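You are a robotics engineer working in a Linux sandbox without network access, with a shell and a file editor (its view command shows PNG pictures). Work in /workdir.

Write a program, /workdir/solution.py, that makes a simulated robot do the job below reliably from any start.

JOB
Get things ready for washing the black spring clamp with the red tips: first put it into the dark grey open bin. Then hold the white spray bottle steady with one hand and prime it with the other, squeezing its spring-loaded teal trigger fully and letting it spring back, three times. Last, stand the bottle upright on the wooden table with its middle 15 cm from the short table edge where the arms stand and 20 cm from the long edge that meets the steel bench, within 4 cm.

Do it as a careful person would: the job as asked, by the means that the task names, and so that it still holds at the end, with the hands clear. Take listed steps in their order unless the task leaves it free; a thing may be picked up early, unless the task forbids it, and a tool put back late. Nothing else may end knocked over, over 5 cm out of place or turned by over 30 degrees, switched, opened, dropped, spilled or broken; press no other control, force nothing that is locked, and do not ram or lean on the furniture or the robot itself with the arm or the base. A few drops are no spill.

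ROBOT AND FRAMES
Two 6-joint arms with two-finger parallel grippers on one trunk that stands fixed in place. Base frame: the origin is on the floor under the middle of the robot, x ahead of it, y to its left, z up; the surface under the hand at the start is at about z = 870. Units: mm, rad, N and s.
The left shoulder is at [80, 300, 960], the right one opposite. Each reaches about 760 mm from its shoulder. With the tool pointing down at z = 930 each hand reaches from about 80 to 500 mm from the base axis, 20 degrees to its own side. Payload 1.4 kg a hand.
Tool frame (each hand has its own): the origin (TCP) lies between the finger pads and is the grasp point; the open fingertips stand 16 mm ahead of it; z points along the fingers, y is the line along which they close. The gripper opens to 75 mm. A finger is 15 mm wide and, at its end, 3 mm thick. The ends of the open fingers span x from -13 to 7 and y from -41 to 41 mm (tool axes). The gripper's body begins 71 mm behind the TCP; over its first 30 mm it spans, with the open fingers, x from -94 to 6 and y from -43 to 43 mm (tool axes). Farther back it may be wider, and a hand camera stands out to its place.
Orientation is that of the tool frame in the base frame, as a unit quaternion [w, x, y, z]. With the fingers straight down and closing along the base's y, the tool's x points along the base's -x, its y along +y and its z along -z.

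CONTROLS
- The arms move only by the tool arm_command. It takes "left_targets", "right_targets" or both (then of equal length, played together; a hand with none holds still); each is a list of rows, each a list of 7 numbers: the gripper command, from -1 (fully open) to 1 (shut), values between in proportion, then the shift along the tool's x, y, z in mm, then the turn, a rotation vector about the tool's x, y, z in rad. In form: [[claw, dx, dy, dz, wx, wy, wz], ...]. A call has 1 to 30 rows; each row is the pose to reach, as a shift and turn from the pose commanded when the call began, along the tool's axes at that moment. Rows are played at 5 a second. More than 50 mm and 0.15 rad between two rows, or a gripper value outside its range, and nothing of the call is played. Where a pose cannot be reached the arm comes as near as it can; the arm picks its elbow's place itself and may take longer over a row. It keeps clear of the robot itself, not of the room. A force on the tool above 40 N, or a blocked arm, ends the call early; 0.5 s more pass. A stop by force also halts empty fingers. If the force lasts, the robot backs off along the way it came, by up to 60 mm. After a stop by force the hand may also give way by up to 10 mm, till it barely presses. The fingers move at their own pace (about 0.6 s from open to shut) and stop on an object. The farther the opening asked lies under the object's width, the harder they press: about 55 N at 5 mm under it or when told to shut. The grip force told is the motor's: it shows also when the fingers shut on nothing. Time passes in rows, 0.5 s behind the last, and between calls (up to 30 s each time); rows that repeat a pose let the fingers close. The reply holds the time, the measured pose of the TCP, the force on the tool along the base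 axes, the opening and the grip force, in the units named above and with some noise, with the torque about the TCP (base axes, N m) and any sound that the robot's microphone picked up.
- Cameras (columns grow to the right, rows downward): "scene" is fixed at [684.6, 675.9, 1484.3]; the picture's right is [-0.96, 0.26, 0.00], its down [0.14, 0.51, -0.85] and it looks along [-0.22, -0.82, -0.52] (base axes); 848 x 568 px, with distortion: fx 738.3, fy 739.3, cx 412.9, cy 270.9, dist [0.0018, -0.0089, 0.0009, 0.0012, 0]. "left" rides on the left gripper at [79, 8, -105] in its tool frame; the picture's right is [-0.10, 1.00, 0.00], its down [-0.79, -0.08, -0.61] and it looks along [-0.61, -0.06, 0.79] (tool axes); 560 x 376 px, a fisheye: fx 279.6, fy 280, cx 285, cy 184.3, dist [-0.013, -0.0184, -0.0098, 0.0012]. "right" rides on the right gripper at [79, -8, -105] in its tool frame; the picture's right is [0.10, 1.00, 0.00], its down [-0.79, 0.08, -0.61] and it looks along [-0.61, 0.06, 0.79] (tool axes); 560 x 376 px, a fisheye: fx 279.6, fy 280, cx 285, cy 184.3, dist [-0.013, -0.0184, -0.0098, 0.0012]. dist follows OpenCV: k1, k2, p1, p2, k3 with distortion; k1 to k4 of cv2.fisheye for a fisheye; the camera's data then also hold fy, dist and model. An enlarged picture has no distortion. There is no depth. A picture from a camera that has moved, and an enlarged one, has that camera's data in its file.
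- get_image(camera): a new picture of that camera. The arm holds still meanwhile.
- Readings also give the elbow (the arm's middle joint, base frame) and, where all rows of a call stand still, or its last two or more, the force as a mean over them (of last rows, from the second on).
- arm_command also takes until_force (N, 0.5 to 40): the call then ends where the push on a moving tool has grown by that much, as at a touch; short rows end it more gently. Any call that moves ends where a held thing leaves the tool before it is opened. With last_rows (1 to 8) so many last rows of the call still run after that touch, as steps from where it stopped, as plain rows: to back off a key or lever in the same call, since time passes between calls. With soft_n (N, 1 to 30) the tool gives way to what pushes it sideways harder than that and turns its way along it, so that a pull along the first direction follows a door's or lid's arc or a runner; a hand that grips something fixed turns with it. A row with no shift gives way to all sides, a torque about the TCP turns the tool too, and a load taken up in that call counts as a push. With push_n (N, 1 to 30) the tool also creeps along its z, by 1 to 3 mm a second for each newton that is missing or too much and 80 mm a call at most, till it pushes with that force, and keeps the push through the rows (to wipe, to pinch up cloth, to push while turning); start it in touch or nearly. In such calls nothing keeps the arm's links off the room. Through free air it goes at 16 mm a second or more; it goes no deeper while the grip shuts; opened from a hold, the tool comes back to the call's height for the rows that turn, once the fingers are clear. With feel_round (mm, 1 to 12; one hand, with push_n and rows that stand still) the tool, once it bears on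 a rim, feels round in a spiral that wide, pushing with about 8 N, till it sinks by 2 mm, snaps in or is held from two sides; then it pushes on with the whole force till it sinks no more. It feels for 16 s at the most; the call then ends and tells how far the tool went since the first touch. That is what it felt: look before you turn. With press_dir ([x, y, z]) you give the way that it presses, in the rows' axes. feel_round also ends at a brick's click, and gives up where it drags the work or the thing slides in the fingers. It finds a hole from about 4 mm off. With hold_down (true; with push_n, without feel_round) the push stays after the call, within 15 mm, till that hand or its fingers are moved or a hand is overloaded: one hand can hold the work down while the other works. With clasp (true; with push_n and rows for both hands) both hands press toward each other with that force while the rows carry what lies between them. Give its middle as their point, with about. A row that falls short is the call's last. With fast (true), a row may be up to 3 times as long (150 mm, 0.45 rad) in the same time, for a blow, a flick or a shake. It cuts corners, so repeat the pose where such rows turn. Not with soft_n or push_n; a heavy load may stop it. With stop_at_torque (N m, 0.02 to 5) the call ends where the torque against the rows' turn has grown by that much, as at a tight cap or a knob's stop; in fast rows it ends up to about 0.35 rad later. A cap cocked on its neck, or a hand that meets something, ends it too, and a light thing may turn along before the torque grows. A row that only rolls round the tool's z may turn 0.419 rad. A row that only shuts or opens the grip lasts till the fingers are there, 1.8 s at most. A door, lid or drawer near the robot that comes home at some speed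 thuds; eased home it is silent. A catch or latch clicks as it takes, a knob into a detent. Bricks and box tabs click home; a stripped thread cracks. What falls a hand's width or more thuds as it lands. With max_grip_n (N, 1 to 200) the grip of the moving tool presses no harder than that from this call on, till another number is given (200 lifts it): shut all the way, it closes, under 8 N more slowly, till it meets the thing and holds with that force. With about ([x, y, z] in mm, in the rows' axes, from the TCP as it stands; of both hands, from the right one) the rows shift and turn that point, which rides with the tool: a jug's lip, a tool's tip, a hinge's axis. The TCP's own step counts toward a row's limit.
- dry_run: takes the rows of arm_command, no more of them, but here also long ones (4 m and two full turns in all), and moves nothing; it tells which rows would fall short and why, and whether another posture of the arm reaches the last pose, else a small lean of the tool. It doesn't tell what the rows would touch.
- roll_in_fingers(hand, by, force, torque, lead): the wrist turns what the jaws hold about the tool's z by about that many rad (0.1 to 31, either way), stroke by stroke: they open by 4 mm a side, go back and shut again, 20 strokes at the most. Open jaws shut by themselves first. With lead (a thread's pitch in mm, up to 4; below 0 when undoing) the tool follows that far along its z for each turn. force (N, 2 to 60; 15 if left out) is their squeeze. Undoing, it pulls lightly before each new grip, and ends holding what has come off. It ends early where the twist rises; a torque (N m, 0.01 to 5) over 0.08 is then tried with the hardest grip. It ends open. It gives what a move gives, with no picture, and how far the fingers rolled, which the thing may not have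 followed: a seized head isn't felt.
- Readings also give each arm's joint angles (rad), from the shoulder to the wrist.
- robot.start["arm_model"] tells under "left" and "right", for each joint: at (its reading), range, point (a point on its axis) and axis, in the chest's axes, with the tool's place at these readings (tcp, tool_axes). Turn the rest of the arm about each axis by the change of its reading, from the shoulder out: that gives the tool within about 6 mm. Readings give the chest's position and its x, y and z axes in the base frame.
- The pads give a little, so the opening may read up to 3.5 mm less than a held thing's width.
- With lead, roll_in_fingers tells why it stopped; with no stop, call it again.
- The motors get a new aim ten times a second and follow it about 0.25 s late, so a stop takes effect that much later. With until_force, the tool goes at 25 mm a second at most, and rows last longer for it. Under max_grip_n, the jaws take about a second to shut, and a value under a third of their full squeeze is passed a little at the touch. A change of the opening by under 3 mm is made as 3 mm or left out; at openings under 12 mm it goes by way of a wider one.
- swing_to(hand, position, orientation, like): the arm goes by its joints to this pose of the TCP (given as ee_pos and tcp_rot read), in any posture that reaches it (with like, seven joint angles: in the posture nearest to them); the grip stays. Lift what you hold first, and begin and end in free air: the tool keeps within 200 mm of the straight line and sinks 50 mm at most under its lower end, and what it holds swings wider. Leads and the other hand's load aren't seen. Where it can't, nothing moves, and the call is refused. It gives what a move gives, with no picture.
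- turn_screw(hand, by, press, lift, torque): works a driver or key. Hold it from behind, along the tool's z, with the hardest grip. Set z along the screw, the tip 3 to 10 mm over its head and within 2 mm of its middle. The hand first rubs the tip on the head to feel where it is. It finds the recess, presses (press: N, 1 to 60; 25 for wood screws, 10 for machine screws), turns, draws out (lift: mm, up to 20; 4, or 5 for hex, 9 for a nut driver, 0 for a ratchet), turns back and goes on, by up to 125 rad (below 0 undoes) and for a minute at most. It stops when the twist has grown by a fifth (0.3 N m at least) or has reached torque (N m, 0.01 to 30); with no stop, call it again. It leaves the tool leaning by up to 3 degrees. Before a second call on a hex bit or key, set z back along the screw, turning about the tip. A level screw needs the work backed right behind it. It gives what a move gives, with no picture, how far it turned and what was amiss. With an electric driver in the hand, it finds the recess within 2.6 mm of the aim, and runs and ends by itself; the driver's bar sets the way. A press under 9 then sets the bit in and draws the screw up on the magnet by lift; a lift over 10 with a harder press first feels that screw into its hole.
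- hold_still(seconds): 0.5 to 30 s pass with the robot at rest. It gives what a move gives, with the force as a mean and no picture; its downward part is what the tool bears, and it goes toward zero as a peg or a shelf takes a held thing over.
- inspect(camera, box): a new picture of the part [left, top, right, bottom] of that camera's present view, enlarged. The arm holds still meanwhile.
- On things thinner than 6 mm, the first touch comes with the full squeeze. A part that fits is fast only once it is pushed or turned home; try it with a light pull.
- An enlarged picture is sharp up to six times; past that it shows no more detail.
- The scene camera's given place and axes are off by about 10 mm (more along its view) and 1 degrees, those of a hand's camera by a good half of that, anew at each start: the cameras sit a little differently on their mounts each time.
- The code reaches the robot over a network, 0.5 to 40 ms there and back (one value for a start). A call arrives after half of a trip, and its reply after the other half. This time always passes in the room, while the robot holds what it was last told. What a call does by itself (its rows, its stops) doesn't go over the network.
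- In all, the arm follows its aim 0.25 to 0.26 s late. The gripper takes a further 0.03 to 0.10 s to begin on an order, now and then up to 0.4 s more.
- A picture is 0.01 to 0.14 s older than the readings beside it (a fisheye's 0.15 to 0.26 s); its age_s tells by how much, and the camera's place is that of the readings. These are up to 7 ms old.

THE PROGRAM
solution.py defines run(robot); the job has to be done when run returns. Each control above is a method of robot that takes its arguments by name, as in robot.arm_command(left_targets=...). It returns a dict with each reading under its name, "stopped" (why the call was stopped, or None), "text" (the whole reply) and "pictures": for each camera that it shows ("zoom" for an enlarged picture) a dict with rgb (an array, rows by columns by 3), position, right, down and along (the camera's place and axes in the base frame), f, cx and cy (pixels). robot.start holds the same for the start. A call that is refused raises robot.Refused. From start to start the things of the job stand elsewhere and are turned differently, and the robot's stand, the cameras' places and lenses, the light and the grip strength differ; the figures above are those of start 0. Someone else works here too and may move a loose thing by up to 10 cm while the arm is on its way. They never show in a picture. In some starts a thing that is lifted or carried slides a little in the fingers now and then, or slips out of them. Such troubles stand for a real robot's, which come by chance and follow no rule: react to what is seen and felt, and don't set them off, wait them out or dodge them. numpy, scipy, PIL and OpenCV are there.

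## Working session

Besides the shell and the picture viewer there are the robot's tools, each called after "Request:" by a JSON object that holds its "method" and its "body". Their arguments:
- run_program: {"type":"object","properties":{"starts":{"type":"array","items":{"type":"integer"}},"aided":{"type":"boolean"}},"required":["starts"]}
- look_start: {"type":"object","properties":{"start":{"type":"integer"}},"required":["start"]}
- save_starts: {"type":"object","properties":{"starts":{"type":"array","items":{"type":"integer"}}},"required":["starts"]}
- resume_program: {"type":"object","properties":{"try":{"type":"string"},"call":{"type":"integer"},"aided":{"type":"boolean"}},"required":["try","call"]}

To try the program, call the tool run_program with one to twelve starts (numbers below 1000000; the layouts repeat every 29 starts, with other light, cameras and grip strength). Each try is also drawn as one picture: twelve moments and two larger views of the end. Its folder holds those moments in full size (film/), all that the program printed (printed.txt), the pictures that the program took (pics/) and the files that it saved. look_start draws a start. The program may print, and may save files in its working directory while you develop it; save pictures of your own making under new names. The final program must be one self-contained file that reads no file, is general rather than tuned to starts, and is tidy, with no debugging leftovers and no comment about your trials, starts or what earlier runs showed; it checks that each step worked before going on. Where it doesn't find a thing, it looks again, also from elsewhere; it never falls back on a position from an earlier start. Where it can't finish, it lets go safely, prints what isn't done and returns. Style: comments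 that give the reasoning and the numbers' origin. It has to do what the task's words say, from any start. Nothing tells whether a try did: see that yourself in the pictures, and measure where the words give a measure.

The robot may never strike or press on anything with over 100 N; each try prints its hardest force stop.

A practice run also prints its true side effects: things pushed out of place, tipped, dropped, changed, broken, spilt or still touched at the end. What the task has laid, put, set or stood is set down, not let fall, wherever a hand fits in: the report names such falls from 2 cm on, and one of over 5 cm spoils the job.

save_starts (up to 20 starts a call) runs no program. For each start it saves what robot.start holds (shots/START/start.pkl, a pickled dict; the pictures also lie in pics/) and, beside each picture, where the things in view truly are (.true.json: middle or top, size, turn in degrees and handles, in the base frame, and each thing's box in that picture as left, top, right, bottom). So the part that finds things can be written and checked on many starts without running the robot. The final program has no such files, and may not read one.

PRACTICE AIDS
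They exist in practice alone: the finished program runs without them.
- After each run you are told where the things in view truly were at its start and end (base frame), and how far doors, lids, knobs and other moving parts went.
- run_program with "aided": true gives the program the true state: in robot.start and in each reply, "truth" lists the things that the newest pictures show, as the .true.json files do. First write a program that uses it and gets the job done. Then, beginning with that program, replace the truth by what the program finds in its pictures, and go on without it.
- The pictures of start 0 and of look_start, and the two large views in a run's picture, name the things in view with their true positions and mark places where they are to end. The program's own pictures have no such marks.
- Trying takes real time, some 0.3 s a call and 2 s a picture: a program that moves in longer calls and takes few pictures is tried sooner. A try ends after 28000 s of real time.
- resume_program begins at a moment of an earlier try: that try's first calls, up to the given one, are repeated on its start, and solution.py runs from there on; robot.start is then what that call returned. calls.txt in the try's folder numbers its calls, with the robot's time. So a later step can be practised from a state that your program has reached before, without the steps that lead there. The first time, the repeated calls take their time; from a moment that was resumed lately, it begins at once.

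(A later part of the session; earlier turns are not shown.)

```bash
cd /workdir; cat dev/src/30_view.py dev/src/35_world.py
```

```text
# ---------------------------------------------------------------- pictures

def ramp(value, zero, one):
    return np.clip((value - zero) / (one - zero), 0, 1).astype(np.float32)


def camera_pose(picture):
    """The camera's pose as the robot tells it: x right, y down, z along the view."""
    axes = np.column_stack([picture["right"], picture["down"], picture["along"]])
    return pose(Rotation.from_matrix(axes).as_matrix(), picture["position"])


def lookup(image, pixels):
    """Bilinear samples of an image at pixels (n, m, 2); 0 outside."""
    pixels = np.clip(pixels, -9, 9999).astype(np.float32)
    return cv2.remap(image, pixels[..., 0], pixels[..., 1], cv2.INTER_LINEAR)


class View:
    """A picture from a camera that rides on a body whose pose is being estimated."""

    def __init__(self, picture, carrier, mount, wood=None):
        """wood: the table's colour in this camera's earlier pictures, for when too little of it shows."""
        self.picture, self.carrier, self.mount, self.wood = picture, carrier, mount, wood
        self.rgb = cv2.GaussianBlur(picture["rgb"].astype(np.float32), (0, 0), 0.7)
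        self.f = picture["f"]
        self.maps = self.colour_maps()

    @property
    def camera(self):
        return self.carrier.T @ self.mount

    @property
    def eye(self):
        return self.camera[:3, 3]

    def project(self, points, camera=None):
        """Pixels of base-frame points, and whether they lie within the picture."""
        camera = self.camera if camera is None else camera
        p = self.picture
        x, y, z = np.moveaxis((points - camera[:3, 3]) @ camera[:3, :3], -1, 0)
        if p.get("model") == "fisheye":
            r = np.hypot(x, y) + 1e-9
            angle = np.arctan2(r, z)
            valid = angle < 1.0  # the lens's image circle
            scale = angle * np.polyval([*p["dist"][::-1], 1], angle ** 2) / r
            x, y = x * scale, y * scale
        else:
            valid = z > 1
            x, y = x / np.maximum(z, 1), y / np.maximum(z, 1)
            if p.get("dist") is not None:
                k1, k2, p1, p2, k3 = p["dist"]
                r2 = np.minimum(x * x + y * y, 1.5)
                scale = 1 + r2 * (k1 + r2 * (k2 + r2 * k3))
                x, y = (x * scale + 2 * p1 * x * y + p2 * (r2 + 2 * x * x),
                        y * scale + p1 * (r2 + 2 * y * y) + 2 * p2 * x * y)
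        u, v = p["f"] * x + p["cx"], p.get("fy", p["f"]) * y + p["cy"]
        rows, columns = self.rgb.shape[:2]
        return np.stack([u, v], -1), valid & (u > 1) & (v > 1) & (u < columns - 2) & (v < rows - 2)

    def colour_maps(self):
        """How much each pixel looks like each colour, 0 to 1. Light and colour cast vary, so darkness
        and paleness are judged against the table top in the same picture."""
        r, g, b = np.moveaxis(self.rgb, -1, 0)
        warmth, redness = (r - b) / (r + b + 10), (r - g) / (r + g + 10)
        grid = box(np.arange(480, 900, 8), np.arange(-400, 500, 8), [TABLE_Z])
        pixels, seen = self.project(grid)
        rows, columns = pixels[seen, 1].astype(int), pixels[seen, 0].astype(int)
        woody = ((warmth > 0.1) & (redness > 0) & (redness < 0.24) & (r > 60))[rows, columns]
        samples = self.rgb[rows[woody], columns[woody]]
        # Dark things look brown in the light from the table, so only the brighter samples count.
        samples = samples[samples[:, 1] > 0.7 * np.percentile(np.r_[0, samples[:, 1]], 92)]
        if len(samples) > (30 if self.wood is None else 150):
            self.wood = np.median(samples, axis=0)
        wood = (160.0, 130.0, 100.0) if self.wood is None else self.wood
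        bright = g / wood[1]
        tan = (r / wood[0] - 0.6 * b / wood[2]) / 0.4  # 1 on the table, 0.6 in its shadows, 0.2 on grey
        pale = (r / wood[0] - b / wood[2]) / (r / wood[0] + b / wood[2] + 0.05)  # 0 on the table
        red = ramp(redness, 0.25, 0.42)
        teal = ramp(-redness, 0.06, 0.22) * ramp(abs(g - b) / (g + b + 10), 0.25, 0.15)
        return {"red": red, "teal": teal,
                "dark": ramp(tan, 0.52, 0.26) * ramp(bright, 0.75, 0.55) * (1 - red) * (1 - teal),
                "white": ramp(pale, -0.07, -0.15) * ramp(bright, 0.5, 0.7) * (1 - teal),
                "wood": ramp(pale, -0.16, -0.09) * ramp(bright, 0.4, 0.6) * (1 - red)}

    def read(self, colours, pixels):
        """Each row of pixels (n, m, 2), looked up in the map of its own colour."""
        out = np.zeros(pixels.shape[:2], np.float32)
        for colour in set(colours):
            out[colours == colour] = lookup(self.maps[colour], pixels[colours == colour])
        return out

    def edges(self, points, normals, colours, reach):
        """Look up to reach pixels either way along each normal for the place where the colour ends.
        Gives the offset (mm), the step's height (0: none found) and the size of a pixel (mm)."""
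        pixel = np.linalg.norm(points - self.eye, axis=1) / self.f
        steps = np.arange(-reach - 3, reach + 4)
        pixels, seen = self.project(points[:, None] + (pixel[:, None] * steps)[..., None] * normals[:, None])
        profile = self.read(colours, pixels)
        n = 2 * reach + 1
        drop = sum(profile[:, k:k + n] - profile[:, 6 - k:6 - k + n] for k in range(3)) / 3
        drop *= seen[:, :n] & seen[:, 6:]
        best = np.argmax(drop * (1 - 0.4 * (steps[3:-3] / (reach + 1)) ** 2), axis=1)
        row = np.arange(len(points))
        # The colour maps' thresholds would bias the place: take the middle of the raw change instead.
        change = np.linalg.norm(np.diff(lookup(self.rgb, pixels), axis=1), axis=2) ** 2
        window = best[:, None] + np.arange(1, 5)
        weight = change[row[:, None], window] + 1e-6
        place = np.sum(weight * (steps[window] + 0.5), 1) / weight.sum(1)
        return place * pixel, np.where(drop[row, best] > 0.3, drop[row, best], 0), pixel


# ---------------------------------------------------------------- what stands where

def spread(mm, degrees):
    """Covariance of a pose from its sigmas along and about the base's x, y, z."""
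    return np.diag(np.r_[np.broadcast_to(mm, 3), np.radians(np.broadcast_to(degrees, 3))] ** 2)


STANDING = spread((30, 30, 0.2), (0.1, 0.1, 15))


class Body:
    def __init__(self, T, shape=None):
        self.T, self.shape = T, shape


class World:
    """Poses of the things, the scene camera and the hands, with their joint covariance.

    No camera's pose is told well enough to work by (the hands' are several degrees off), but the things'
    shapes are known and they stand on a level table. So each picture is used to fit the camera and the
    things to each other: the models' outlines are pulled onto the colour edges, as in a Kalman filter."""

    def __init__(self):
        self.bodies, self.cov = {}, np.zeros((0, 0))
        self.screens = []  # the robot's parts, which hide things: (shape, body, pose on that body)

    def __getitem__(self, name):
        return self.bodies[name].T

    def __contains__(self, name):
        return name in self.bodies

    def slot(self, name):
        return 6 * list(self.bodies).index(name) + np.arange(6)

    def forget(self, name):
        if name in self:
            keep = np.setdiff1d(np.arange(len(self.cov)), self.slot(name))
            self.cov = self.cov[np.ix_(keep, keep)]
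            del self.bodies[name]

    def put(self, name, body, cov):
        self.forget(name)
        self.bodies[name] = body
        self.cov = np.pad(self.cov, (0, 6))
        self.cov[-6:, -6:] = cov

    def loosen(self, name, cov):
        self.cov[np.ix_(self.slot(name), self.slot(name))] += cov

    def things(self):
        return [name for name, body in self.bodies.items() if body.shape is not None]

    def snapshot(self):
        return {name: (body, body.T) for name, body in self.bodies.items()}, self.cov.copy()

    def restore(self, snapshot):
        self.bodies, self.cov = {name: body for name, (body, _) in snapshot[0].items()}, snapshot[1].copy()
        for body, T in snapshot[0].values():
            body.T = T

    def first_hit(self, eye, points, solids):
        """Range and colour of what the rays meet first. Any ray through the robot is unreadable."""
        depth, colour = np.full(len(points), np.inf), np.full(len(points), "", "U5")
        rays = points - eye
        rays /= np.linalg.norm(rays, axis=1, keepdims=True)
        for shape, T in solids:
            near = np.flatnonzero(np.linalg.norm(np.cross(rays, apply(T, shape.middle) - eye), axis=1) < shape.radius)
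            if len(near):
                d, c = shape.cast(T, eye, points[near])
                d[np.isfinite(d) & (c == "robot")] = 0
                closer = d < depth[near]
                depth[near[closer]], colour[near[closer]] = d[closer], c[closer]
        return depth, colour

    def solids(self):
        things = [(self.bodies[name].shape, self[name]) for name in self.things()]
        return things + [(shape, body.T @ T) for shape, body, T in self.screens]

    def contour(self, view, name):
        """The part of a thing's outline that should show as a colour edge in this view."""
        body, eye = self.bodies[name], view.eye
        pixel = np.linalg.norm(apply(body.T, body.shape.middle) - eye) / view.f
        points, normals, colours = body.shape.outline(body.T, eye, np.clip(2 * pixel, 2.0, 5.0))
        seen = view.project(points)[1]
        points, normals, colours = points[seen], normals[seen], colours[seen]
        solids = self.solids()
        outside = self.first_hit(eye, points + 2.5 * normals, solids)[1]
        depth, inside = self.first_hit(eye, points - 0.5 * normals, solids)
        own = body.shape.cast(body.T, eye, points - 0.5 * normals)[0]
        keep = (inside == colours) & (own <= depth) & (outside != colours) & (outside != "robot")
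        return points[keep], normals[keep], colours[keep]

    def fit(self, view, names, reaches=(8, 6, 4, 3, 3)):
        """Update all poses from the named things' edges in one picture."""
        prior = np.linalg.inv(self.cov)
        moved = np.zeros(len(prior))
        carrier = self.slot(next(n for n, b in self.bodies.items() if b is view.carrier))
        information = prior
        for reach in reaches:
            rows = []
            for name in names:
                points, normals, colours = self.contour(view, name)
                if len(points) < 6:
                    continue
                offset, height, pixel = view.edges(points, normals, colours, reach)
                J = np.zeros((len(points), len(prior)))
                for slot, T, sign in ((self.slot(name), self[name], 1), (carrier, view.carrier.T, -1)):
                    J[:, slot] = sign * np.c_[normals, np.cross(points - T[:3, 3], normals)]
                # Neighbouring samples share their errors: a thing counts as 30 samples at the most.
                sigma = np.hypot(0.6 * pixel, 0.5)
                weight = height / sigma ** 2 * min(0.5, 30 / len(points))
                rows.append(np.c_[offset, weight, np.maximum(sigma, 0.3 * reach * pixel), J])
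            if not rows:
                break
            rows = np.vstack(rows)
            offset, weight, scale, J = rows[:, 0], rows[:, 1], rows[:, 2], rows[:, 3:]
            step = np.zeros(len(prior))
            for widen in (2, 1, 1):
                w = weight / (1 + ((offset - J @ step) / (widen * scale)) ** 2) ** 1.5
                information = prior + J.T @ (w[:, None] * J)
                step = np.linalg.solve(information, J.T @ (w * offset) - prior @ moved)
            moved += step
            for body, change in zip(self.bodies.values(), step.reshape(-1, 6)):
                body.T = pose(from_rotvec(change[3:]) @ body.T[:3, :3], body.T[:3, 3] + change[:3])
        self.cov = np.linalg.inv(information)

    def align(self, view, names, side):
        """Turn a hand's camera, as far as its pose is in doubt, till the outlines of the named things lie
        roughly on their colours. This brings them within the reach of fit."""
        parts = [self.contour(view, name) for name in names]
        parts = [[column[::1 + len(part[0]) // 50] for column in part] for part in parts if len(part[0]) > 10]
        if not parts:
            return
        points, normals, colours = (np.concatenate(column) for column in zip(*parts))
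        pixel = np.linalg.norm(points - view.eye, axis=1, keepdims=True) / view.f
        # A shift of the camera looks much like a turn, the more so the nearer the things are.
        place, angle = self.cov.diagonal()[self.slot(side)].reshape(2, 3).max(1)
        degrees = np.clip(2.5 * np.degrees(np.sqrt(angle + place / np.median(pixel * view.f) ** 2)), 2.25, 12)
        maps = {colour: cv2.GaussianBlur(view.maps[colour], (0, 0), 2.0) for colour in set(colours)}
        swings = np.radians(0.75 * np.arange(-(degrees // 0.75), degrees // 0.75 + 1))
        turns = box(swings, swings, np.radians(np.linspace(-0.7, 0.7, 7) * degrees))
        camera, score = view.camera, -0.1 * np.sum(turns ** 2, 1) / np.radians(degrees) ** 2 * len(points) * 0.3
        for sign in (1, -1):
            local = apply(inverse(camera), points - sign * 4 * pixel * normals) @ from_rotvec(turns)
            pixels, seen = view.project(local, np.eye(4))
            for colour in maps:
                score += sign * np.sum((lookup(maps[colour], pixels[:, colours == colour]) - 0.5) * seen[:, colours == colour], 1)
        view.carrier.T = camera @ pose(from_rotvec(turns[score.argmax()]), (0, 0, 0)) @ inverse(view.mount)

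    def support(self, view, name):
        """Share of a thing's visible outline that lies on a matching edge, and that outline's length in
        samples. The colours count alike, so that the small red or teal parts have their say."""
        points, normals, colours = self.contour(view, name)
        if len(points) < 6:
            return 0.0, len(points)
        offset, height, pixel = view.edges(points, normals, colours, 4)
        good = (height > 0) & (abs(offset) < np.maximum(1.5 * pixel, 2.0))
        # The same colour on both sides, as of the bottle before a white wall, says little either way.
        across = points[:, None] + np.multiply.outer(pixel, (-3, 3))[..., None] * normals[:, None]
        say = np.where(~good & (view.read(colours, view.project(across)[0]).min(1) > 0.5), 0.3, 1)
        groups = [colours == colour for colour in set(colours)]
        shares = [good[g].sum() / say[g].sum() for g in groups]
        return np.average(shares, weights=[min(say[g].sum(), 15) for g in groups]), len(points)

    def search(self, view, shape, key, period, area):
        """Likely poses of a shape standing in area (x0, x1, y0, y1), best first: a grid over place and
        turn, scored by the right colour just inside the outline and not just outside it. key is a point
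        of the shape and its colour, to skip hopeless places; period is the turn that leaves it alike."""
        eye, found = view.eye, []
        rows, columns = view.rgb.shape[:2]
        # Where other things or the robot cover the picture, there is no evidence either way.
        covered = np.zeros((rows, columns), np.uint8)
        for other, T in self.solids():
            for corners in other.corners:
                pixels, seen = view.project(apply(T, corners))
                if seen.any() and np.all(abs(pixels) < 4000):
                    cv2.fillConvexPoly(covered, cv2.convexHull(pixels.astype(np.int32)), 1)
        free = 1 - cv2.dilate(covered, np.ones((3, 3), np.uint8)).astype(np.float32)
        pixel = np.linalg.norm(np.array([area[0], (area[2] + area[3]) / 2, TABLE_Z]) - eye) / view.f
        maps = {c: cv2.GaussianBlur((view.maps[c] - 0.5) * free, (0, 0), 1.5 / pixel) for c in set(shape.colours)}
        tile, step = 120.0, 6.0
        offsets = box(*[np.arange(step / 2 - tile / 2, tile / 2, step)] * 2, [0])
        for centre in box(np.arange(area[0] + tile / 2, area[1] + tile / 2, tile),
                          np.arange(area[2] + tile / 2, area[3] + tile / 2, tile), [TABLE_Z]):
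            for yaw in np.arange(0, period - 0.01, np.radians(9)):
                T = pose(turn(2, yaw), centre)
                pixels, seen = view.project(apply(T, key[0]) + offsets)
                likely = offsets[seen & (lookup(maps[key[1]], pixels[None])[0] > -0.2)]
                if not len(likely):
                    continue
                points, normals, colours = shape.outline(T, eye, shape.radius / 10)
                depth, outside = shape.cast(T, eye, points + 4 * normals)
                rim = np.isinf(depth) | (outside != colours)
                rim &= shape.cast(T, eye, points - 0.5 * normals)[1] == colours
                scores, weights = [], []
                for colour in set(colours[rim]):
                    X, N = points[rim & (colours == colour)], normals[rim & (colours == colour)]
                    inner, outer = (lookup(maps[colour], view.project(likely[:, None] + X + d * N)[0]) for d in (-3.5, 4))
                    # A wrong colour inside refutes a pose; the same colour outside may be a neighbour.
                    scores.append(np.mean(inner + np.minimum(inner, 0) - outer, 1))
                    weights.append(min(len(X), 12))
                if scores:
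                    score = np.average(scores, axis=0, weights=weights)
                    found.append((score.max(), pose(T[:3, :3], centre + likely[score.argmax()])))
        distinct = []
        for score, T in sorted(found, key=lambda pair: -pair[0]):
            if score > 0.15 and all(gap(T, U)[0] > 15 or abs(wrap(yaw_of(T) - yaw_of(U), period)) > 0.4 for U in distinct):
                distinct.append(T)
                if len(distinct) == 4:
                    break
        return distinct

    def crowded(self, name):
        """Whether a thing's pose puts it into another thing, which means that it was mistaken."""
        corners = np.vstack(self.bodies[name].shape.corners)
        core = apply(self[name], 0.7 * corners + 0.3 * corners.mean(0))
        return any(Shape([("", np.vstack(self.bodies[other].shape.corners))]).distance(self[other], core, 5).min() < -4
                   for other in self.things() if other != name and {name, other} != {"clamp", "bin"})

    def adopt(self, view, name, shape, candidates, enough):
        """Fit each candidate pose and keep the best, if a big enough share of its outline is really there."""
        self.forget(name)
        before, best, best_score = self.snapshot(), None, 0.0
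        for T in candidates:
            self.put(name, Body(T, shape), STANDING)
            self.fit(view, [name], (8, 6, 6, 4, 3, 3))
            share, count = self.support(view, name)
            if share > enough and count >= 20 and share * count ** 0.3 > best_score and not self.crowded(name):
                best, best_score = self.snapshot(), share * count ** 0.3
            self.restore(before)
        if best:
            self.restore(best)
        return best is not None


# How each thing is looked for: shape, a telltale point with its colour, and its turn of symmetry.
# In this order the big and plain things come first and explain what they hide of the others.
THINGS = {"bottle": (BOTTLE, ((0, 0, 216), "teal"), 2 * np.pi),
          "bin": (BIN, ((0, 0, 40), "dark"), np.pi),
          "tub": (TUB, ((0, 0, 25), "red"), np.pi),
          "block1": (BLOCK, ((0, 0, 30), "dark"), 2 * np.pi),
          "block2": (BLOCK, ((0, 0, 30), "dark"), 2 * np.pi),
          "clamp": (CLAMP, ((0, 53, 14), "red"), 2 * np.pi)}
WORK_AREA = (440, 920, -480, 480)  # all that the arms can get near
```

```bash
cd /workdir; sed -n 1,260p dev/src/55_plan.py; cat dev/x_debug.py
```

```text
# ---------------------------------------------------------------- planning
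# Costs are in millimetres of clearance. Poses are good to 2 or 3 mm after a close look, so less than
# 7 mm of clearance or of reach counts heavily, and a plan that costs over FEASIBLE is not used. One that
# costs over EASY is not used where a better one can be brought about.
FEASIBLE, EASY = 45.0, 28.0
# Where a hand is to go and how far open. choice holds the search's own values, for planning again;
# drawback is a further cost that does not make a plan unsafe; end is where a drag ends.
Plan = namedtuple("Plan", "cost pose opening choice drawback end", defaults=[None, None, None, 0.0, None])


def tight(room, wanted=20.0):
    return 0.4 * short_of(room, wanted) + 3 * short_of(room, 7) + 10 * short_of(room, 3)


# Where the clamp can be pinched as it lies: place along it, its width there, the opening to come with, and
# a cost that grows with the distance from its weight, which is at the waist.
CLAMP_SITES = (-12, 54, 75, 3), (1, 49, 75, 0), (14, 45, 73, 2.5), (26, 41, 69, 5)
PINCH_RANGES = (-0.8, 0.8), (-0.14, 0.14), (0.5, 1.7), (-6, 6)  # skew, tilt, dip (rad) and offset aside
TIP_HEIGHT = 2.5  # of the lower fingertip over the table; the clamp is 16.5 high
HEAD_GRIP_HEIGHT = 254.0  # the middle of the bottle's head
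STAND_OFF = 60.0  # the fingers are clear of the bottle from this far back
GOAL = np.array([150.0, 200.0, 0.0])  # from the table's short edge and from its bench edge


class Planner:
    """Chooses poses and ways that the arms can reach and that keep clear of everything known."""

    def __init__(self, world, hands):
        self.world, self.hands, self.hand_room = world, hands, HandRoom()
        self.corner = None  # the table's pose, once it is measured
        self.tried = []  # the pinches used so far, as (site, way): if another is needed, it is to be a new one
        self.drags_left = 8
        self.wall_margin = 4.0  # for the error in how the clamp sits in the jaws

    def solids(self, without):
        """What stands on the table, but for the named things, as (shape, pose)."""
        things = [(self.world.bodies[name].shape, self.world[name]) for name in self.world.things() if name not in without]
        return things + ([] if self.corner is None else [(CLUTTER, self.corner)])

    def obstacles(self, without):
        """Points on all things and hands but the named ones."""
        clouds = [apply(T, shape.cloud) for shape, T in self.solids(without)]
        clouds += [apply(hand.T @ T, shape.cloud) for hand in self.hands if hand.side not in without for shape, T in hand.parts(0)]
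        return np.vstack(clouds + [np.zeros((1, 3))])

    def room(self, T, width, points):
        """Batch: the hand's clearance from the points, and that of its body and camera from the table."""
        return np.minimum(self.hand_room(T, width, points), apply(T, np.vstack(PALM + CAMERA))[..., 2].min(-1) - TABLE_Z)

    def load_room(self, shape, T, without=()):
        """Batch: clearance of a carried shape from the other things."""
        points = apply(T, shape.cloud[::len(shape.cloud) // 150])
        return np.min([other.distance(place, points, FAR).min(-1) for other, place in self.solids(without)], axis=0)

    def clearance(self, hand, q, points):
        """Batch: the least clearance of a hand, its load and its wrist with the arm at joints q."""
        T, wrist = hand.poses(q), hand.kin.links(q)[2]
        rooms = [self.room(T, hand.width, points), T[:, 2, 3] - TABLE_Z]
        if hand.load:
            shape, held = hand.load
            rooms += [self.load_room(shape, T @ held), apply(T @ held, np.vstack(shape.corners))[..., 2].min(-1) - TABLE_Z]
        # The wrist and the pitch joint's housing, as balls.
        for centre in (wrist[:, :3, 3], apply(wrist, -WRIST_LINK * UP)):
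            rooms.append(np.linalg.norm(centre[:, None] - points[::5], axis=2).min(1) - 45)
        return np.min(rooms, axis=0)

    def clear_of_all(self, hand, T, wanted, up=0):
        """T, drawn in till it is within reach, and raised by up or till the hand has the wanted clearance."""
        inward = (hand.kin.root - T[:3, 3]) * [1, 1, 0]
        q, reach = hand.solve(pose(T[:3, :3], T[:3, 3] + np.outer(np.linspace(0, 0.2, 40), inward)))
        q = hand.raised(q[np.argmax(np.minimum(reach, 5))], np.arange(up, 300, 10))
        return hand.poses(q[np.argmax(np.minimum(self.clearance(hand, q, self.obstacles([hand.side])), wanted))])

    def route(self, hand, q):
        """A joint path to q through free air: straight if there is room, else over as high an arch as it takes."""
        points, best = self.obstacles([hand.side]), (np.inf, None)
        for up, down in ((0, 0), (0, 50), (50, 0), (60, 60), (120, 120), (200, 200), (300, 300)):
            vias = hand.q, hand.raised(hand.q, up), hand.raised(q, down), q
            path = np.vstack([np.linspace(a, b, 25) for a, b in zip(vias, vias[1:])])
            room = self.clearance(hand, path, points)
            # On the way, 25 mm covers the arm's lag and its unknown error. Near the ends it has what it has.
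            along = np.r_[0, np.cumsum(np.linalg.norm(np.diff(hand.poses(path)[:, :3, 3], axis=0), axis=1))]
            wanted = np.minimum(25, np.minimum(room[0] + 0.15 * along, room[-1] + 0.15 * (along[-1] - along)) - 3)
            lack = np.max(wanted - room)
            if np.all(path[:, 1] > hand.kin.low[1]) and lack < best[0] - 1:
                best = lack, path
            if best[0] <= 0:
                break
        if best[0] > 10 or room[-1] < 0:
            raise Failed(f"there is no free way for the {hand.side} hand")
        return best[1]

    @staticmethod
    def pinch_pose(clamp, site, way, skew, tilt, dip, aside):
        """Batch: the hand at one of the clamp's sites, pointing toward one end of it or the other."""
        along, _, opening, _ = CLAMP_SITES[site]
        R = turn(2, skew + way * np.pi / 2) @ turn(0, tilt) @ turn(1, np.pi / 2 + dip)
        place = np.stack([aside, along + 0 * aside, 0 * aside], -1) - R @ [-2, 0, 7]  # that point of the pads meets it
        place[..., 2] = TIP_HEIGHT - (R[..., 2, :] @ box((4, -3), (-opening / 2 - 3, opening / 2 + 3), [14.5]).T).min(-1)
        return clamp @ pose(R, place)

    def pinch_cost(self, hand, points, clamp, site, way, skew, tilt, dip, aside):
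        """Batch: the cost of such a pinch among the obstacles' points."""
        _, _, opening, price = CLAMP_SITES[site]
        T = self.pinch_pose(clamp, site, way, skew, tilt, dip, aside)
        q, reach = hand.solve(T)
        # Skewed jaws turn the clamp as they close. Tilted ones leave one fingertip higher on its side.
        turned = short_of(CLAMP_TAPER, abs(skew))
        total = (price + tight(reach, 15) + 3 * abs(skew) + 25 * turned + 0.3 * abs(aside)
                 + 1.2 * short_of(3, (opening - 13) * abs(tilt)))
        ok = total < 2 * FEASIBLE
        total[~ok] += 100
        if ok.any():
            above = hand.poses(hand.raised(q[ok], 25))
            total[ok] += tight(np.minimum(self.room(T[ok], opening, points), self.room(above, opening, points)))
            total[ok] += 2 * short_of(self.hand_room((inverse(clamp) @ T)[ok], opening, CLAMP_WEDGE.cloud), 7)
        return total

    def pinch_at(self, hand, site, way, earlier=None):
        """The best pinch of the clamp by one site and way."""
        clamp, points = self.world["clamp"], self.obstacles([hand.side, "clamp"])
        choice, least = minimise(partial(self.pinch_cost, hand, points, clamp, site, way), PINCH_RANGES, 1000, earlier)
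        return Plan(least, self.pinch_pose(clamp, site, way, *choice), CLAMP_SITES[site][2], (site, way, choice))

    def pinch(self, hand):
        """How to take the clamp so that it can also be laid low into the bin."""
        def with_release(plan):
            site, way, (skew, *_) = plan.choice
            along, width, *_ = CLAMP_SITES[site]
            turned = turn(2, skew - np.clip(skew, -CLAMP_TAPER, CLAMP_TAPER))
            release = self.release_of(hand, inverse(plan.pose) @ self.world["clamp"] @ pose(turned, (0, along, 0)) @ shift(y=-along), width)
            return plan.cost + short_of(25, plan.cost) + release.cost + release.drawback + 6 * self.tried.count((site, way))

        plans = sorted((self.pinch_at(hand, site, way) for site in range(len(CLAMP_SITES)) for way in (-1, 1)),
                       key=lambda plan: plan.cost)
        return min((plan for plan in plans[:4] if plan.cost < FEASIBLE), key=with_release, default=plans[0])

    def dragged(self, along, askew, length):
        """Batch: the clamp's pose when a point on its axis has been drawn so far over the table, at an angle to
        that axis. It swings in behind the point like a cart, the more slowly the nearer that is to its middle."""
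        left = 2 * np.arctan(np.tan(askew / 2) * np.exp(-length * along / (along ** 2 + CLAMP.radius ** 2)))
        R = turn(2, askew - left)
        return self.world["clamp"] @ pose(R, along[:, None] * ([0, 1, 0] - R[..., 1]) + length[:, None] * turn(2, askew)[..., 1])

    def drag_by(self, hand, along, askew, length, earlier=None):
        """How to press shut fingertips on that point and draw it as far along that way as the hand has room."""
        clamp, points = self.world["clamp"], self.obstacles([hand.side, "clamp"])
        ahead = clamp[:3, :3] @ turn(2, askew)[:, 1]
        # They slip by up to a quarter of the way, so they begin behind the axis. 19 mm up, their corners touch.
        start = apply(clamp, [0, along, 19]) - 5 * ahead
        bearing = np.arctan2(*(start - hand.kin.root)[1::-1])

        def poses(stage, drawn, heading, dip, roll, veering, dipping):
            R = aimed(bearing + heading + stage * drawn * veering, dip + stage * drawn * dipping, roll)
            return pose(R, start + np.multiply.outer(stage * drawn, ahead) - R @ [3, 0, 16])

        def cost(drawn, *angles):
            stages = [poses(stage, drawn, *angles) for stage in (0, 0.25, 0.5, 0.75, 1)]
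            # The fingertips hold only when the hand lies on its side. Their narrow edges slide.
            total = (tight(np.min([hand.solve(T)[1] for T in stages], axis=0), 12) + 15 * (1 - drawn / length)
                     + 300 * np.hypot(*angles[3:]) + 5 * short_of(abs(angles[2]), 1.5) + 150 * short_of(abs(angles[2]), 1.22))
            ok = total < 2 * FEASIBLE
            total[~ok] += 300
            if ok.any():
                total[ok] += tight(np.min([self.room(T[ok], 0, points) for T in stages], axis=0) + 2)
            return total

        # On the way the hand may veer and dip, by so many rad a millimetre.
        ranges = (min(30, 0.8 * length), length), (-0.6, 0.6), (0.3, 1.2), (-1.9, 1.9), (-0.006, 0.006), (-0.002, 0.007)
        choice, least = minimise(cost, ranges, 8000, earlier)
        return Plan(least, poses(0, *choice), 0.0, (along, askew, length, choice), end=poses(1, *choice))

    def drag(self, hand):
        """How to draw a clamp that cannot be pinched as it lies toward a place where it can."""
        points = self.obstacles([hand.side, "clamp"])

        def cost(site, way, along, askew, length, *pinch):
            total = self.pinch_cost(hand, points, self.dragged(along, askew, length), site, way, *pinch) + 0.08 * length
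            total += 3 * short_of(along * np.cos(askew), -20)  # a cart that is pushed swings out by chance
            ok = total < 3 * FEASIBLE
            total[~ok] += 100
            if ok.any():  # to brush a neighbour does no harm, to shove it does
                stages = [self.dragged(along[ok], askew[ok], share * length[ok]) for share in np.linspace(0.2, 1, 5)]
                total[ok] += 2 * np.sum([short_of(self.load_room(CLAMP, T, ["clamp"]), 4) for T in stages], axis=0)
            return total

        plans = []
        for sector in np.linspace((-4, -3), (3, 4), 8) * np.pi / 4:
            ranges = (-45, 42), sector, (25, 150), (-0.5, 0.5), PINCH_RANGES[1], (0.62, 1.2), PINCH_RANGES[3]
            goal, price = min((minimise(partial(cost, *grasp), ranges, 4000) for grasp in ((3, -1), (1, -1), (1, 1))),
                              key=lambda found: found[1])
            if price < 2 * FEASIBLE:
                plans.append(self.drag_by(hand, *goal[:3])._replace(drawback=price))
        return min(plans, key=lambda plan: plan.cost + plan.drawback + 100 * (plan.cost > FEASIBLE), default=Plan(np.inf))

    def pinch_or_drag(self, hand, earlier=None):
        """A pinch, unless it is hard and a drag makes for an easier one. An earlier plan is kept if the clamp
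        is still there and the plan still about as good."""
        if earlier:
            again = self.pinch_at(hand, *earlier.choice) if earlier.end is None else self.drag_by(hand, *earlier.choice)
            if again.cost < min(earlier.cost + 10, FEASIBLE) and gap(again.pose, earlier.pose)[0] < 25:
                return again
        pinch = self.pinch(hand)
        if pinch.cost < EASY or not self.drags_left:
            return pinch
        drag = self.drag(hand)
        return drag if drag.cost < FEASIBLE and (drag.drawback < pinch.cost - 5 or pinch.cost > FEASIBLE) else pinch

    def release_of(self, hand, held, width, earlier=None):
        """How to lay a clamp that is so held into the bin. The arm is too short to point straight down into a
        far bin, so the hand leans over the rim and gets as low as that allows."""
        bin_, points = self.world["bin"], self.obstacles([hand.side, "clamp"])
        corners, middle = apply(held, np.vstack(CLAMP.corners)), apply(held, CLAMP.middle)
        bearing = np.arctan2(*(bin_[:3, 3] - hand.kin.root)[1::-1])
        floor, opening = TABLE_Z + BIN_WALL, min(width + 12, FULL_OPENING)

        def poses(x, y, height, heading, dip, roll):
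            R = aimed(bearing + heading, dip, roll)
            place = apply(bin_, np.stack([x, y, 0 * x], -1)) - R @ middle
            place[..., 2] = floor + height - (R[..., 2, :] @ corners.T).min(-1)
            return pose(R, place)

        def drawback(T, height):
            """The job wants falls under 2 cm and allows none over 5. The lowest point counts, and the middle."""
            fall = apply(T, middle)[..., 2] - floor - CLAMP.middle[2]
            return 0.2 * (fall + height) + 0.2 * short_of(17, fall) + 0.2 * short_of(17, height) + 0.6 * short_of(42, fall)

        def cost(x, y, height, *turns):
            T = poses(x, y, height, *turns)
            q, reach = hand.solve(T)
            stages = [T] + [hand.poses(hand.raised(q, up)) for up in (30, 60)]
            walls = np.full(len(T), FAR)
            for stage in stages:
                inside = apply(inverse(bin_) @ stage, corners)
                gaps = (np.array(BIN_HALF) - BIN_WALL - abs(inside[..., :2])).min(-1)
                walls = np.minimum(walls, (gaps + short_of(BIN_HEIGHT, inside[..., 2])).min(-1))
            total = tight(reach, 10) + tight(walls - self.wall_margin, 12) + drawback(T, height)
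            ok = total < 4 * FEASIBLE
            total[~ok] += 300
            if ok.any():
                total[ok] += tight(np.min([self.room(stage[ok], opening, points) for stage in stages], axis=0), 12)
            return total

        ranges = (-25, 25), (-25, 25), (2, 60), (-1.2, 1.2), (0.2, 1.7), (-1.0, 1.0)
        choice, least = minimise(cost, ranges, 5000, earlier)
        T = poses(*choice)
        return Plan(least - drawback(T, choice[2]), T, opening, choice, drawback(T, choice[2]))

    def release(self, hand, earlier=None):
        return self.release_of(hand, hand.load[1], hand.width, earlier and earlier.choice)

    def head_grip(self, hand, earlier=None):
        """How to take the bottle. The jaws take its head from the nozzle's side and from a little above. So it
        hangs upright by its own weight, and the trigger below stays free."""
        bottle, points = self.world["bottle"], self.obstacles([hand.side, "bottle"])
        own = apply(bottle, BOTTLE.cloud[BOTTLE.cloud[:, 2] > 100])
        to_goal = self.spot(*GOAL[:2], np.pi) @ inverse(bottle)  # the same grip is to reach that far


# ---- dev-only logging
import pickle,traceback,time as _time
from PIL import Image as _Im
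_log=open('log.txt','w');_n=[0];_last=[None]
def L(*a): _log.write(' '.join(map(str,a))+'\n');_log.flush()
def _f(T): return '[%.0f %.0f %.0f|%s]'%(*T[:3,3],' '.join('%.0f'%v for v in np.degrees(Rotation.from_matrix(T[:3,:3]).as_euler('ZYX'))))
def _d(A,B): return '%s %s'%((B[:3,3]-A[:3,3]).round(1),np.degrees(rotvec(B[:3,:3]@A[:3,:3].T)).round(1))
def _overlay(W,view,tag):
    sc=1.5 if view.rgb.shape[1]<700 else 1
    im=cv2.resize(view.picture['rgb'],None,fx=sc,fy=sc,interpolation=cv2.INTER_CUBIC).copy()
    for n in W.things():
        X,N,C=W.contour(view,n)
        if not len(X): continue
        o,h,px=view.edges(X,N,C,4);uv=view.project(X)[0]
        for p,g in zip(uv,(h>0)&(abs(o)<np.maximum(1.5*px,2))): cv2.circle(im,tuple(((p+.5)*sc*8-4).astype(int)),7,(0,255,0) if g else (255,0,255),-1,cv2.LINE_AA,3)
    if sc>1: im=im[::-1,::-1].copy()
    _n[0]+=1;cv2.putText(im,'%d %s'%(_n[0],tag),(5,22),0,.8,(255,255,0),2);_Im.fromarray(im).save('ov%02d.jpg'%_n[0],quality=85);return _n[0]
def _wrap(cls,name,after=None,before=None):
    f=getattr(cls,name)
    def g(self,*a,**k):
        b=before(self,*a,**k) if before else None
        r=f(self,*a,**k)
        if after: after(self,r,b,*a,**k)
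        return r
    setattr(cls,name,g)
_fit=World.fit
def _fit2(self,view,*a,**k): _last[0]=(self,view);return _fit(self,view,*a,**k)
World.fit=_fit2
def _look(s,r,b,hand=None,target=None):
    v,sh=r;W=s.world;n=_overlay(W,v,hand.side if hand else 'scene')
    L(' look',n,hand.side if hand else 'scene',target,' '.join('%s%s %.0f/%d'%(k[:2],'' if k in sh else '?',100*x[0],x[1]) for k in W.things() for x in [W.support(v,k)] if x[1]),('err '+_d(hand.read,hand.T)) if hand else '',_f(W[target]) if target in W else '')
    for k in W.things():
        if k not in b or gap(b[k],W[k])[0]>8: L('   NEW',k,_f(W[k]))
_wrap(Sight,'look',_look,lambda s,*a,**k:{n:s.world[n] for n in s.world.things()})
_wrap(Sight,'look_at_load',lambda s,r,b,h:L(' load',_overlay(*_last[0],'load'),r if not isinstance(r,float) else round(r,2),_d(h.T@b,h.T@h.load[1]),'w',h.width,_f(h.T@h.load[1])),lambda s,h:h.load[1])
_wrap(Arm,'follow',lambda s,r,b,path,*a,**k:L('  ',s.side[0],'#%d'%_calls[0],'move %.0f'%gap(b,s.read)[0],_f(s.T),'miss',_d(s.kin.forward(np.array(path[-1])),s.read),'F',np.round(_reply[0][s.side+'_force']),'w',s.width),lambda s,*a,**k:s.read)
_wrap(Arm,'grip',lambda s,r,b,*a,**k:L('  ',s.side[0],'#%d'%_calls[0],'grip',np.round(a),'w',s.width,'gf',_reply[0][s.side+'_grip_force'],'shift',_d(b,s.read),'R',_reply[0]['right_ee_pos']),lambda s,*a,**k:s.read)
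_wrap(Planner,'pinch_or_drag',lambda s,r,b,*a:L(' pinch %.0f'%r[0],_f(r[1]),r[3][:2],np.degrees(r[3][2][:3]).round()) if r.end is None else L(' drag %.0f+%.0f'%(r[0],r.drawback),_f(r[1]),_f(r.end),'along %.0f askew %.0f len %.0f drawn %.0f'%(r[3][0],np.degrees(r[3][1]),r[3][2],r[3][3][0])))
_wrap(Planner,'release',lambda s,r,b,h,*a:L(' release %.0f fall %.0f'%(r[0],apply(r[1]@h.load[1],CLAMP.middle)[2]-TABLE_Z-11.5),_f(r[1]),r[3][:3].round(),np.degrees(r[3][3:]).round()))
_wrap(Planner,'head_grip',lambda s,r,b,*a:L(' head %.0f'%r[0],_f(r[1]),r[3].round(2)))
_wrap(Planner,'squeeze',lambda s,r,b,*a:L(' squeeze %.0f'%r[0],_f(r[1]),r[3].round(2)))
_wrap(Planner,'priming_spot',lambda s,r,b,*a:L(' spot %.0f'%r[0],_f(r[1]),round(r.choice)) if r else L(' spot here'))
_wrap(Planner,'last_spot',lambda s,r,b,*a:L(' last %.0f'%r[0],_f(r[1]),round(r.choice)))
_wrap(Hand,'hop',lambda s,r,b,T,*a:L('   r #%d hop %.0f'%(_calls[0],gap(b,s.T)[0]),_f(s.T),'w',s.width),lambda s,*a:s.T)
_jl=open('joints.txt','w')
def _jlog(s,r,b,path,*a,**k):
    P=np.vstack([b,path]);d=P[-1]-P[int(len(P)*.8)];print_=_jl.write
    _jl.write(' '.join('%.3f'%v for v in np.r_[s.side=='left',s.weight,s.T[2,3],np.degrees(np.r_[P[-1]-P[0],d,s.q-P[-1],s.aim-s.q,P[-1]])])+'\n');_jl.flush()
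_wrap(Arm,'follow',_jlog,lambda s,*a,**k:s.q)
_tc=table_corner
def table_corner(w,v):
    r=_tc(w,v);L(' corner',_f(r[0]),round(r[1],2));return r
_rb=red_in_bin
def red_in_bin(w,v):
    r=_rb(w,v);L(' red',r);return r
_print=print
def print(*a): L('>>>',*a);_print(*a)
for _m in [m for m in vars(Job) if m[0]!='_' and m not in('travel','look_at','see','clear_of_all','close_in','look_from','check_bottle','check_clamp','park','set_back','reach_for_bottle','leave_bottle','take_bottle','check_unmoved','seek','bring_down') and callable(vars(Job)[m])]:
    _wrap(Job,_m,None,lambda s,*a,_m=_m,**k:L(_m.upper()))
_calls=[0];_reply=[None]
class _Robot:
    def __init__(s,r): s._r=r
    def __getattr__(s,n):
        f=getattr(s._r,n)
        if not callable(f) or n=='Refused': return f
        def g(**k):
            r=f(**k);_calls[0]+=1
            if 'left_force' in r: _reply[0]=r
            if r.get('stopped'): L('   STOPPED',r['stopped'])
            for line in r.get('text','').splitlines():
                if 'sound' in line or 'heard' in line or 'short' in line: L('   TEXT',line[:200],{k:v for k,v in r.items() if 'click' in str(v) and k!='text'})
            for t in r.get('truth') or []:
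                if t['name'] in('spring clamp','spray bottle'): L('     truth',t['name'],[v for k,v in t.items() if k in('centre','yaw','tilt')])
            return r
        return g
_run=run
def run(robot):
    try: _run(_Robot(robot))
    except Exception: L(traceback.format_exc()[-900:]);print('EXC',traceback.format_exc()[-200:])
    L('cpu %.0f'%_time.process_time())
```

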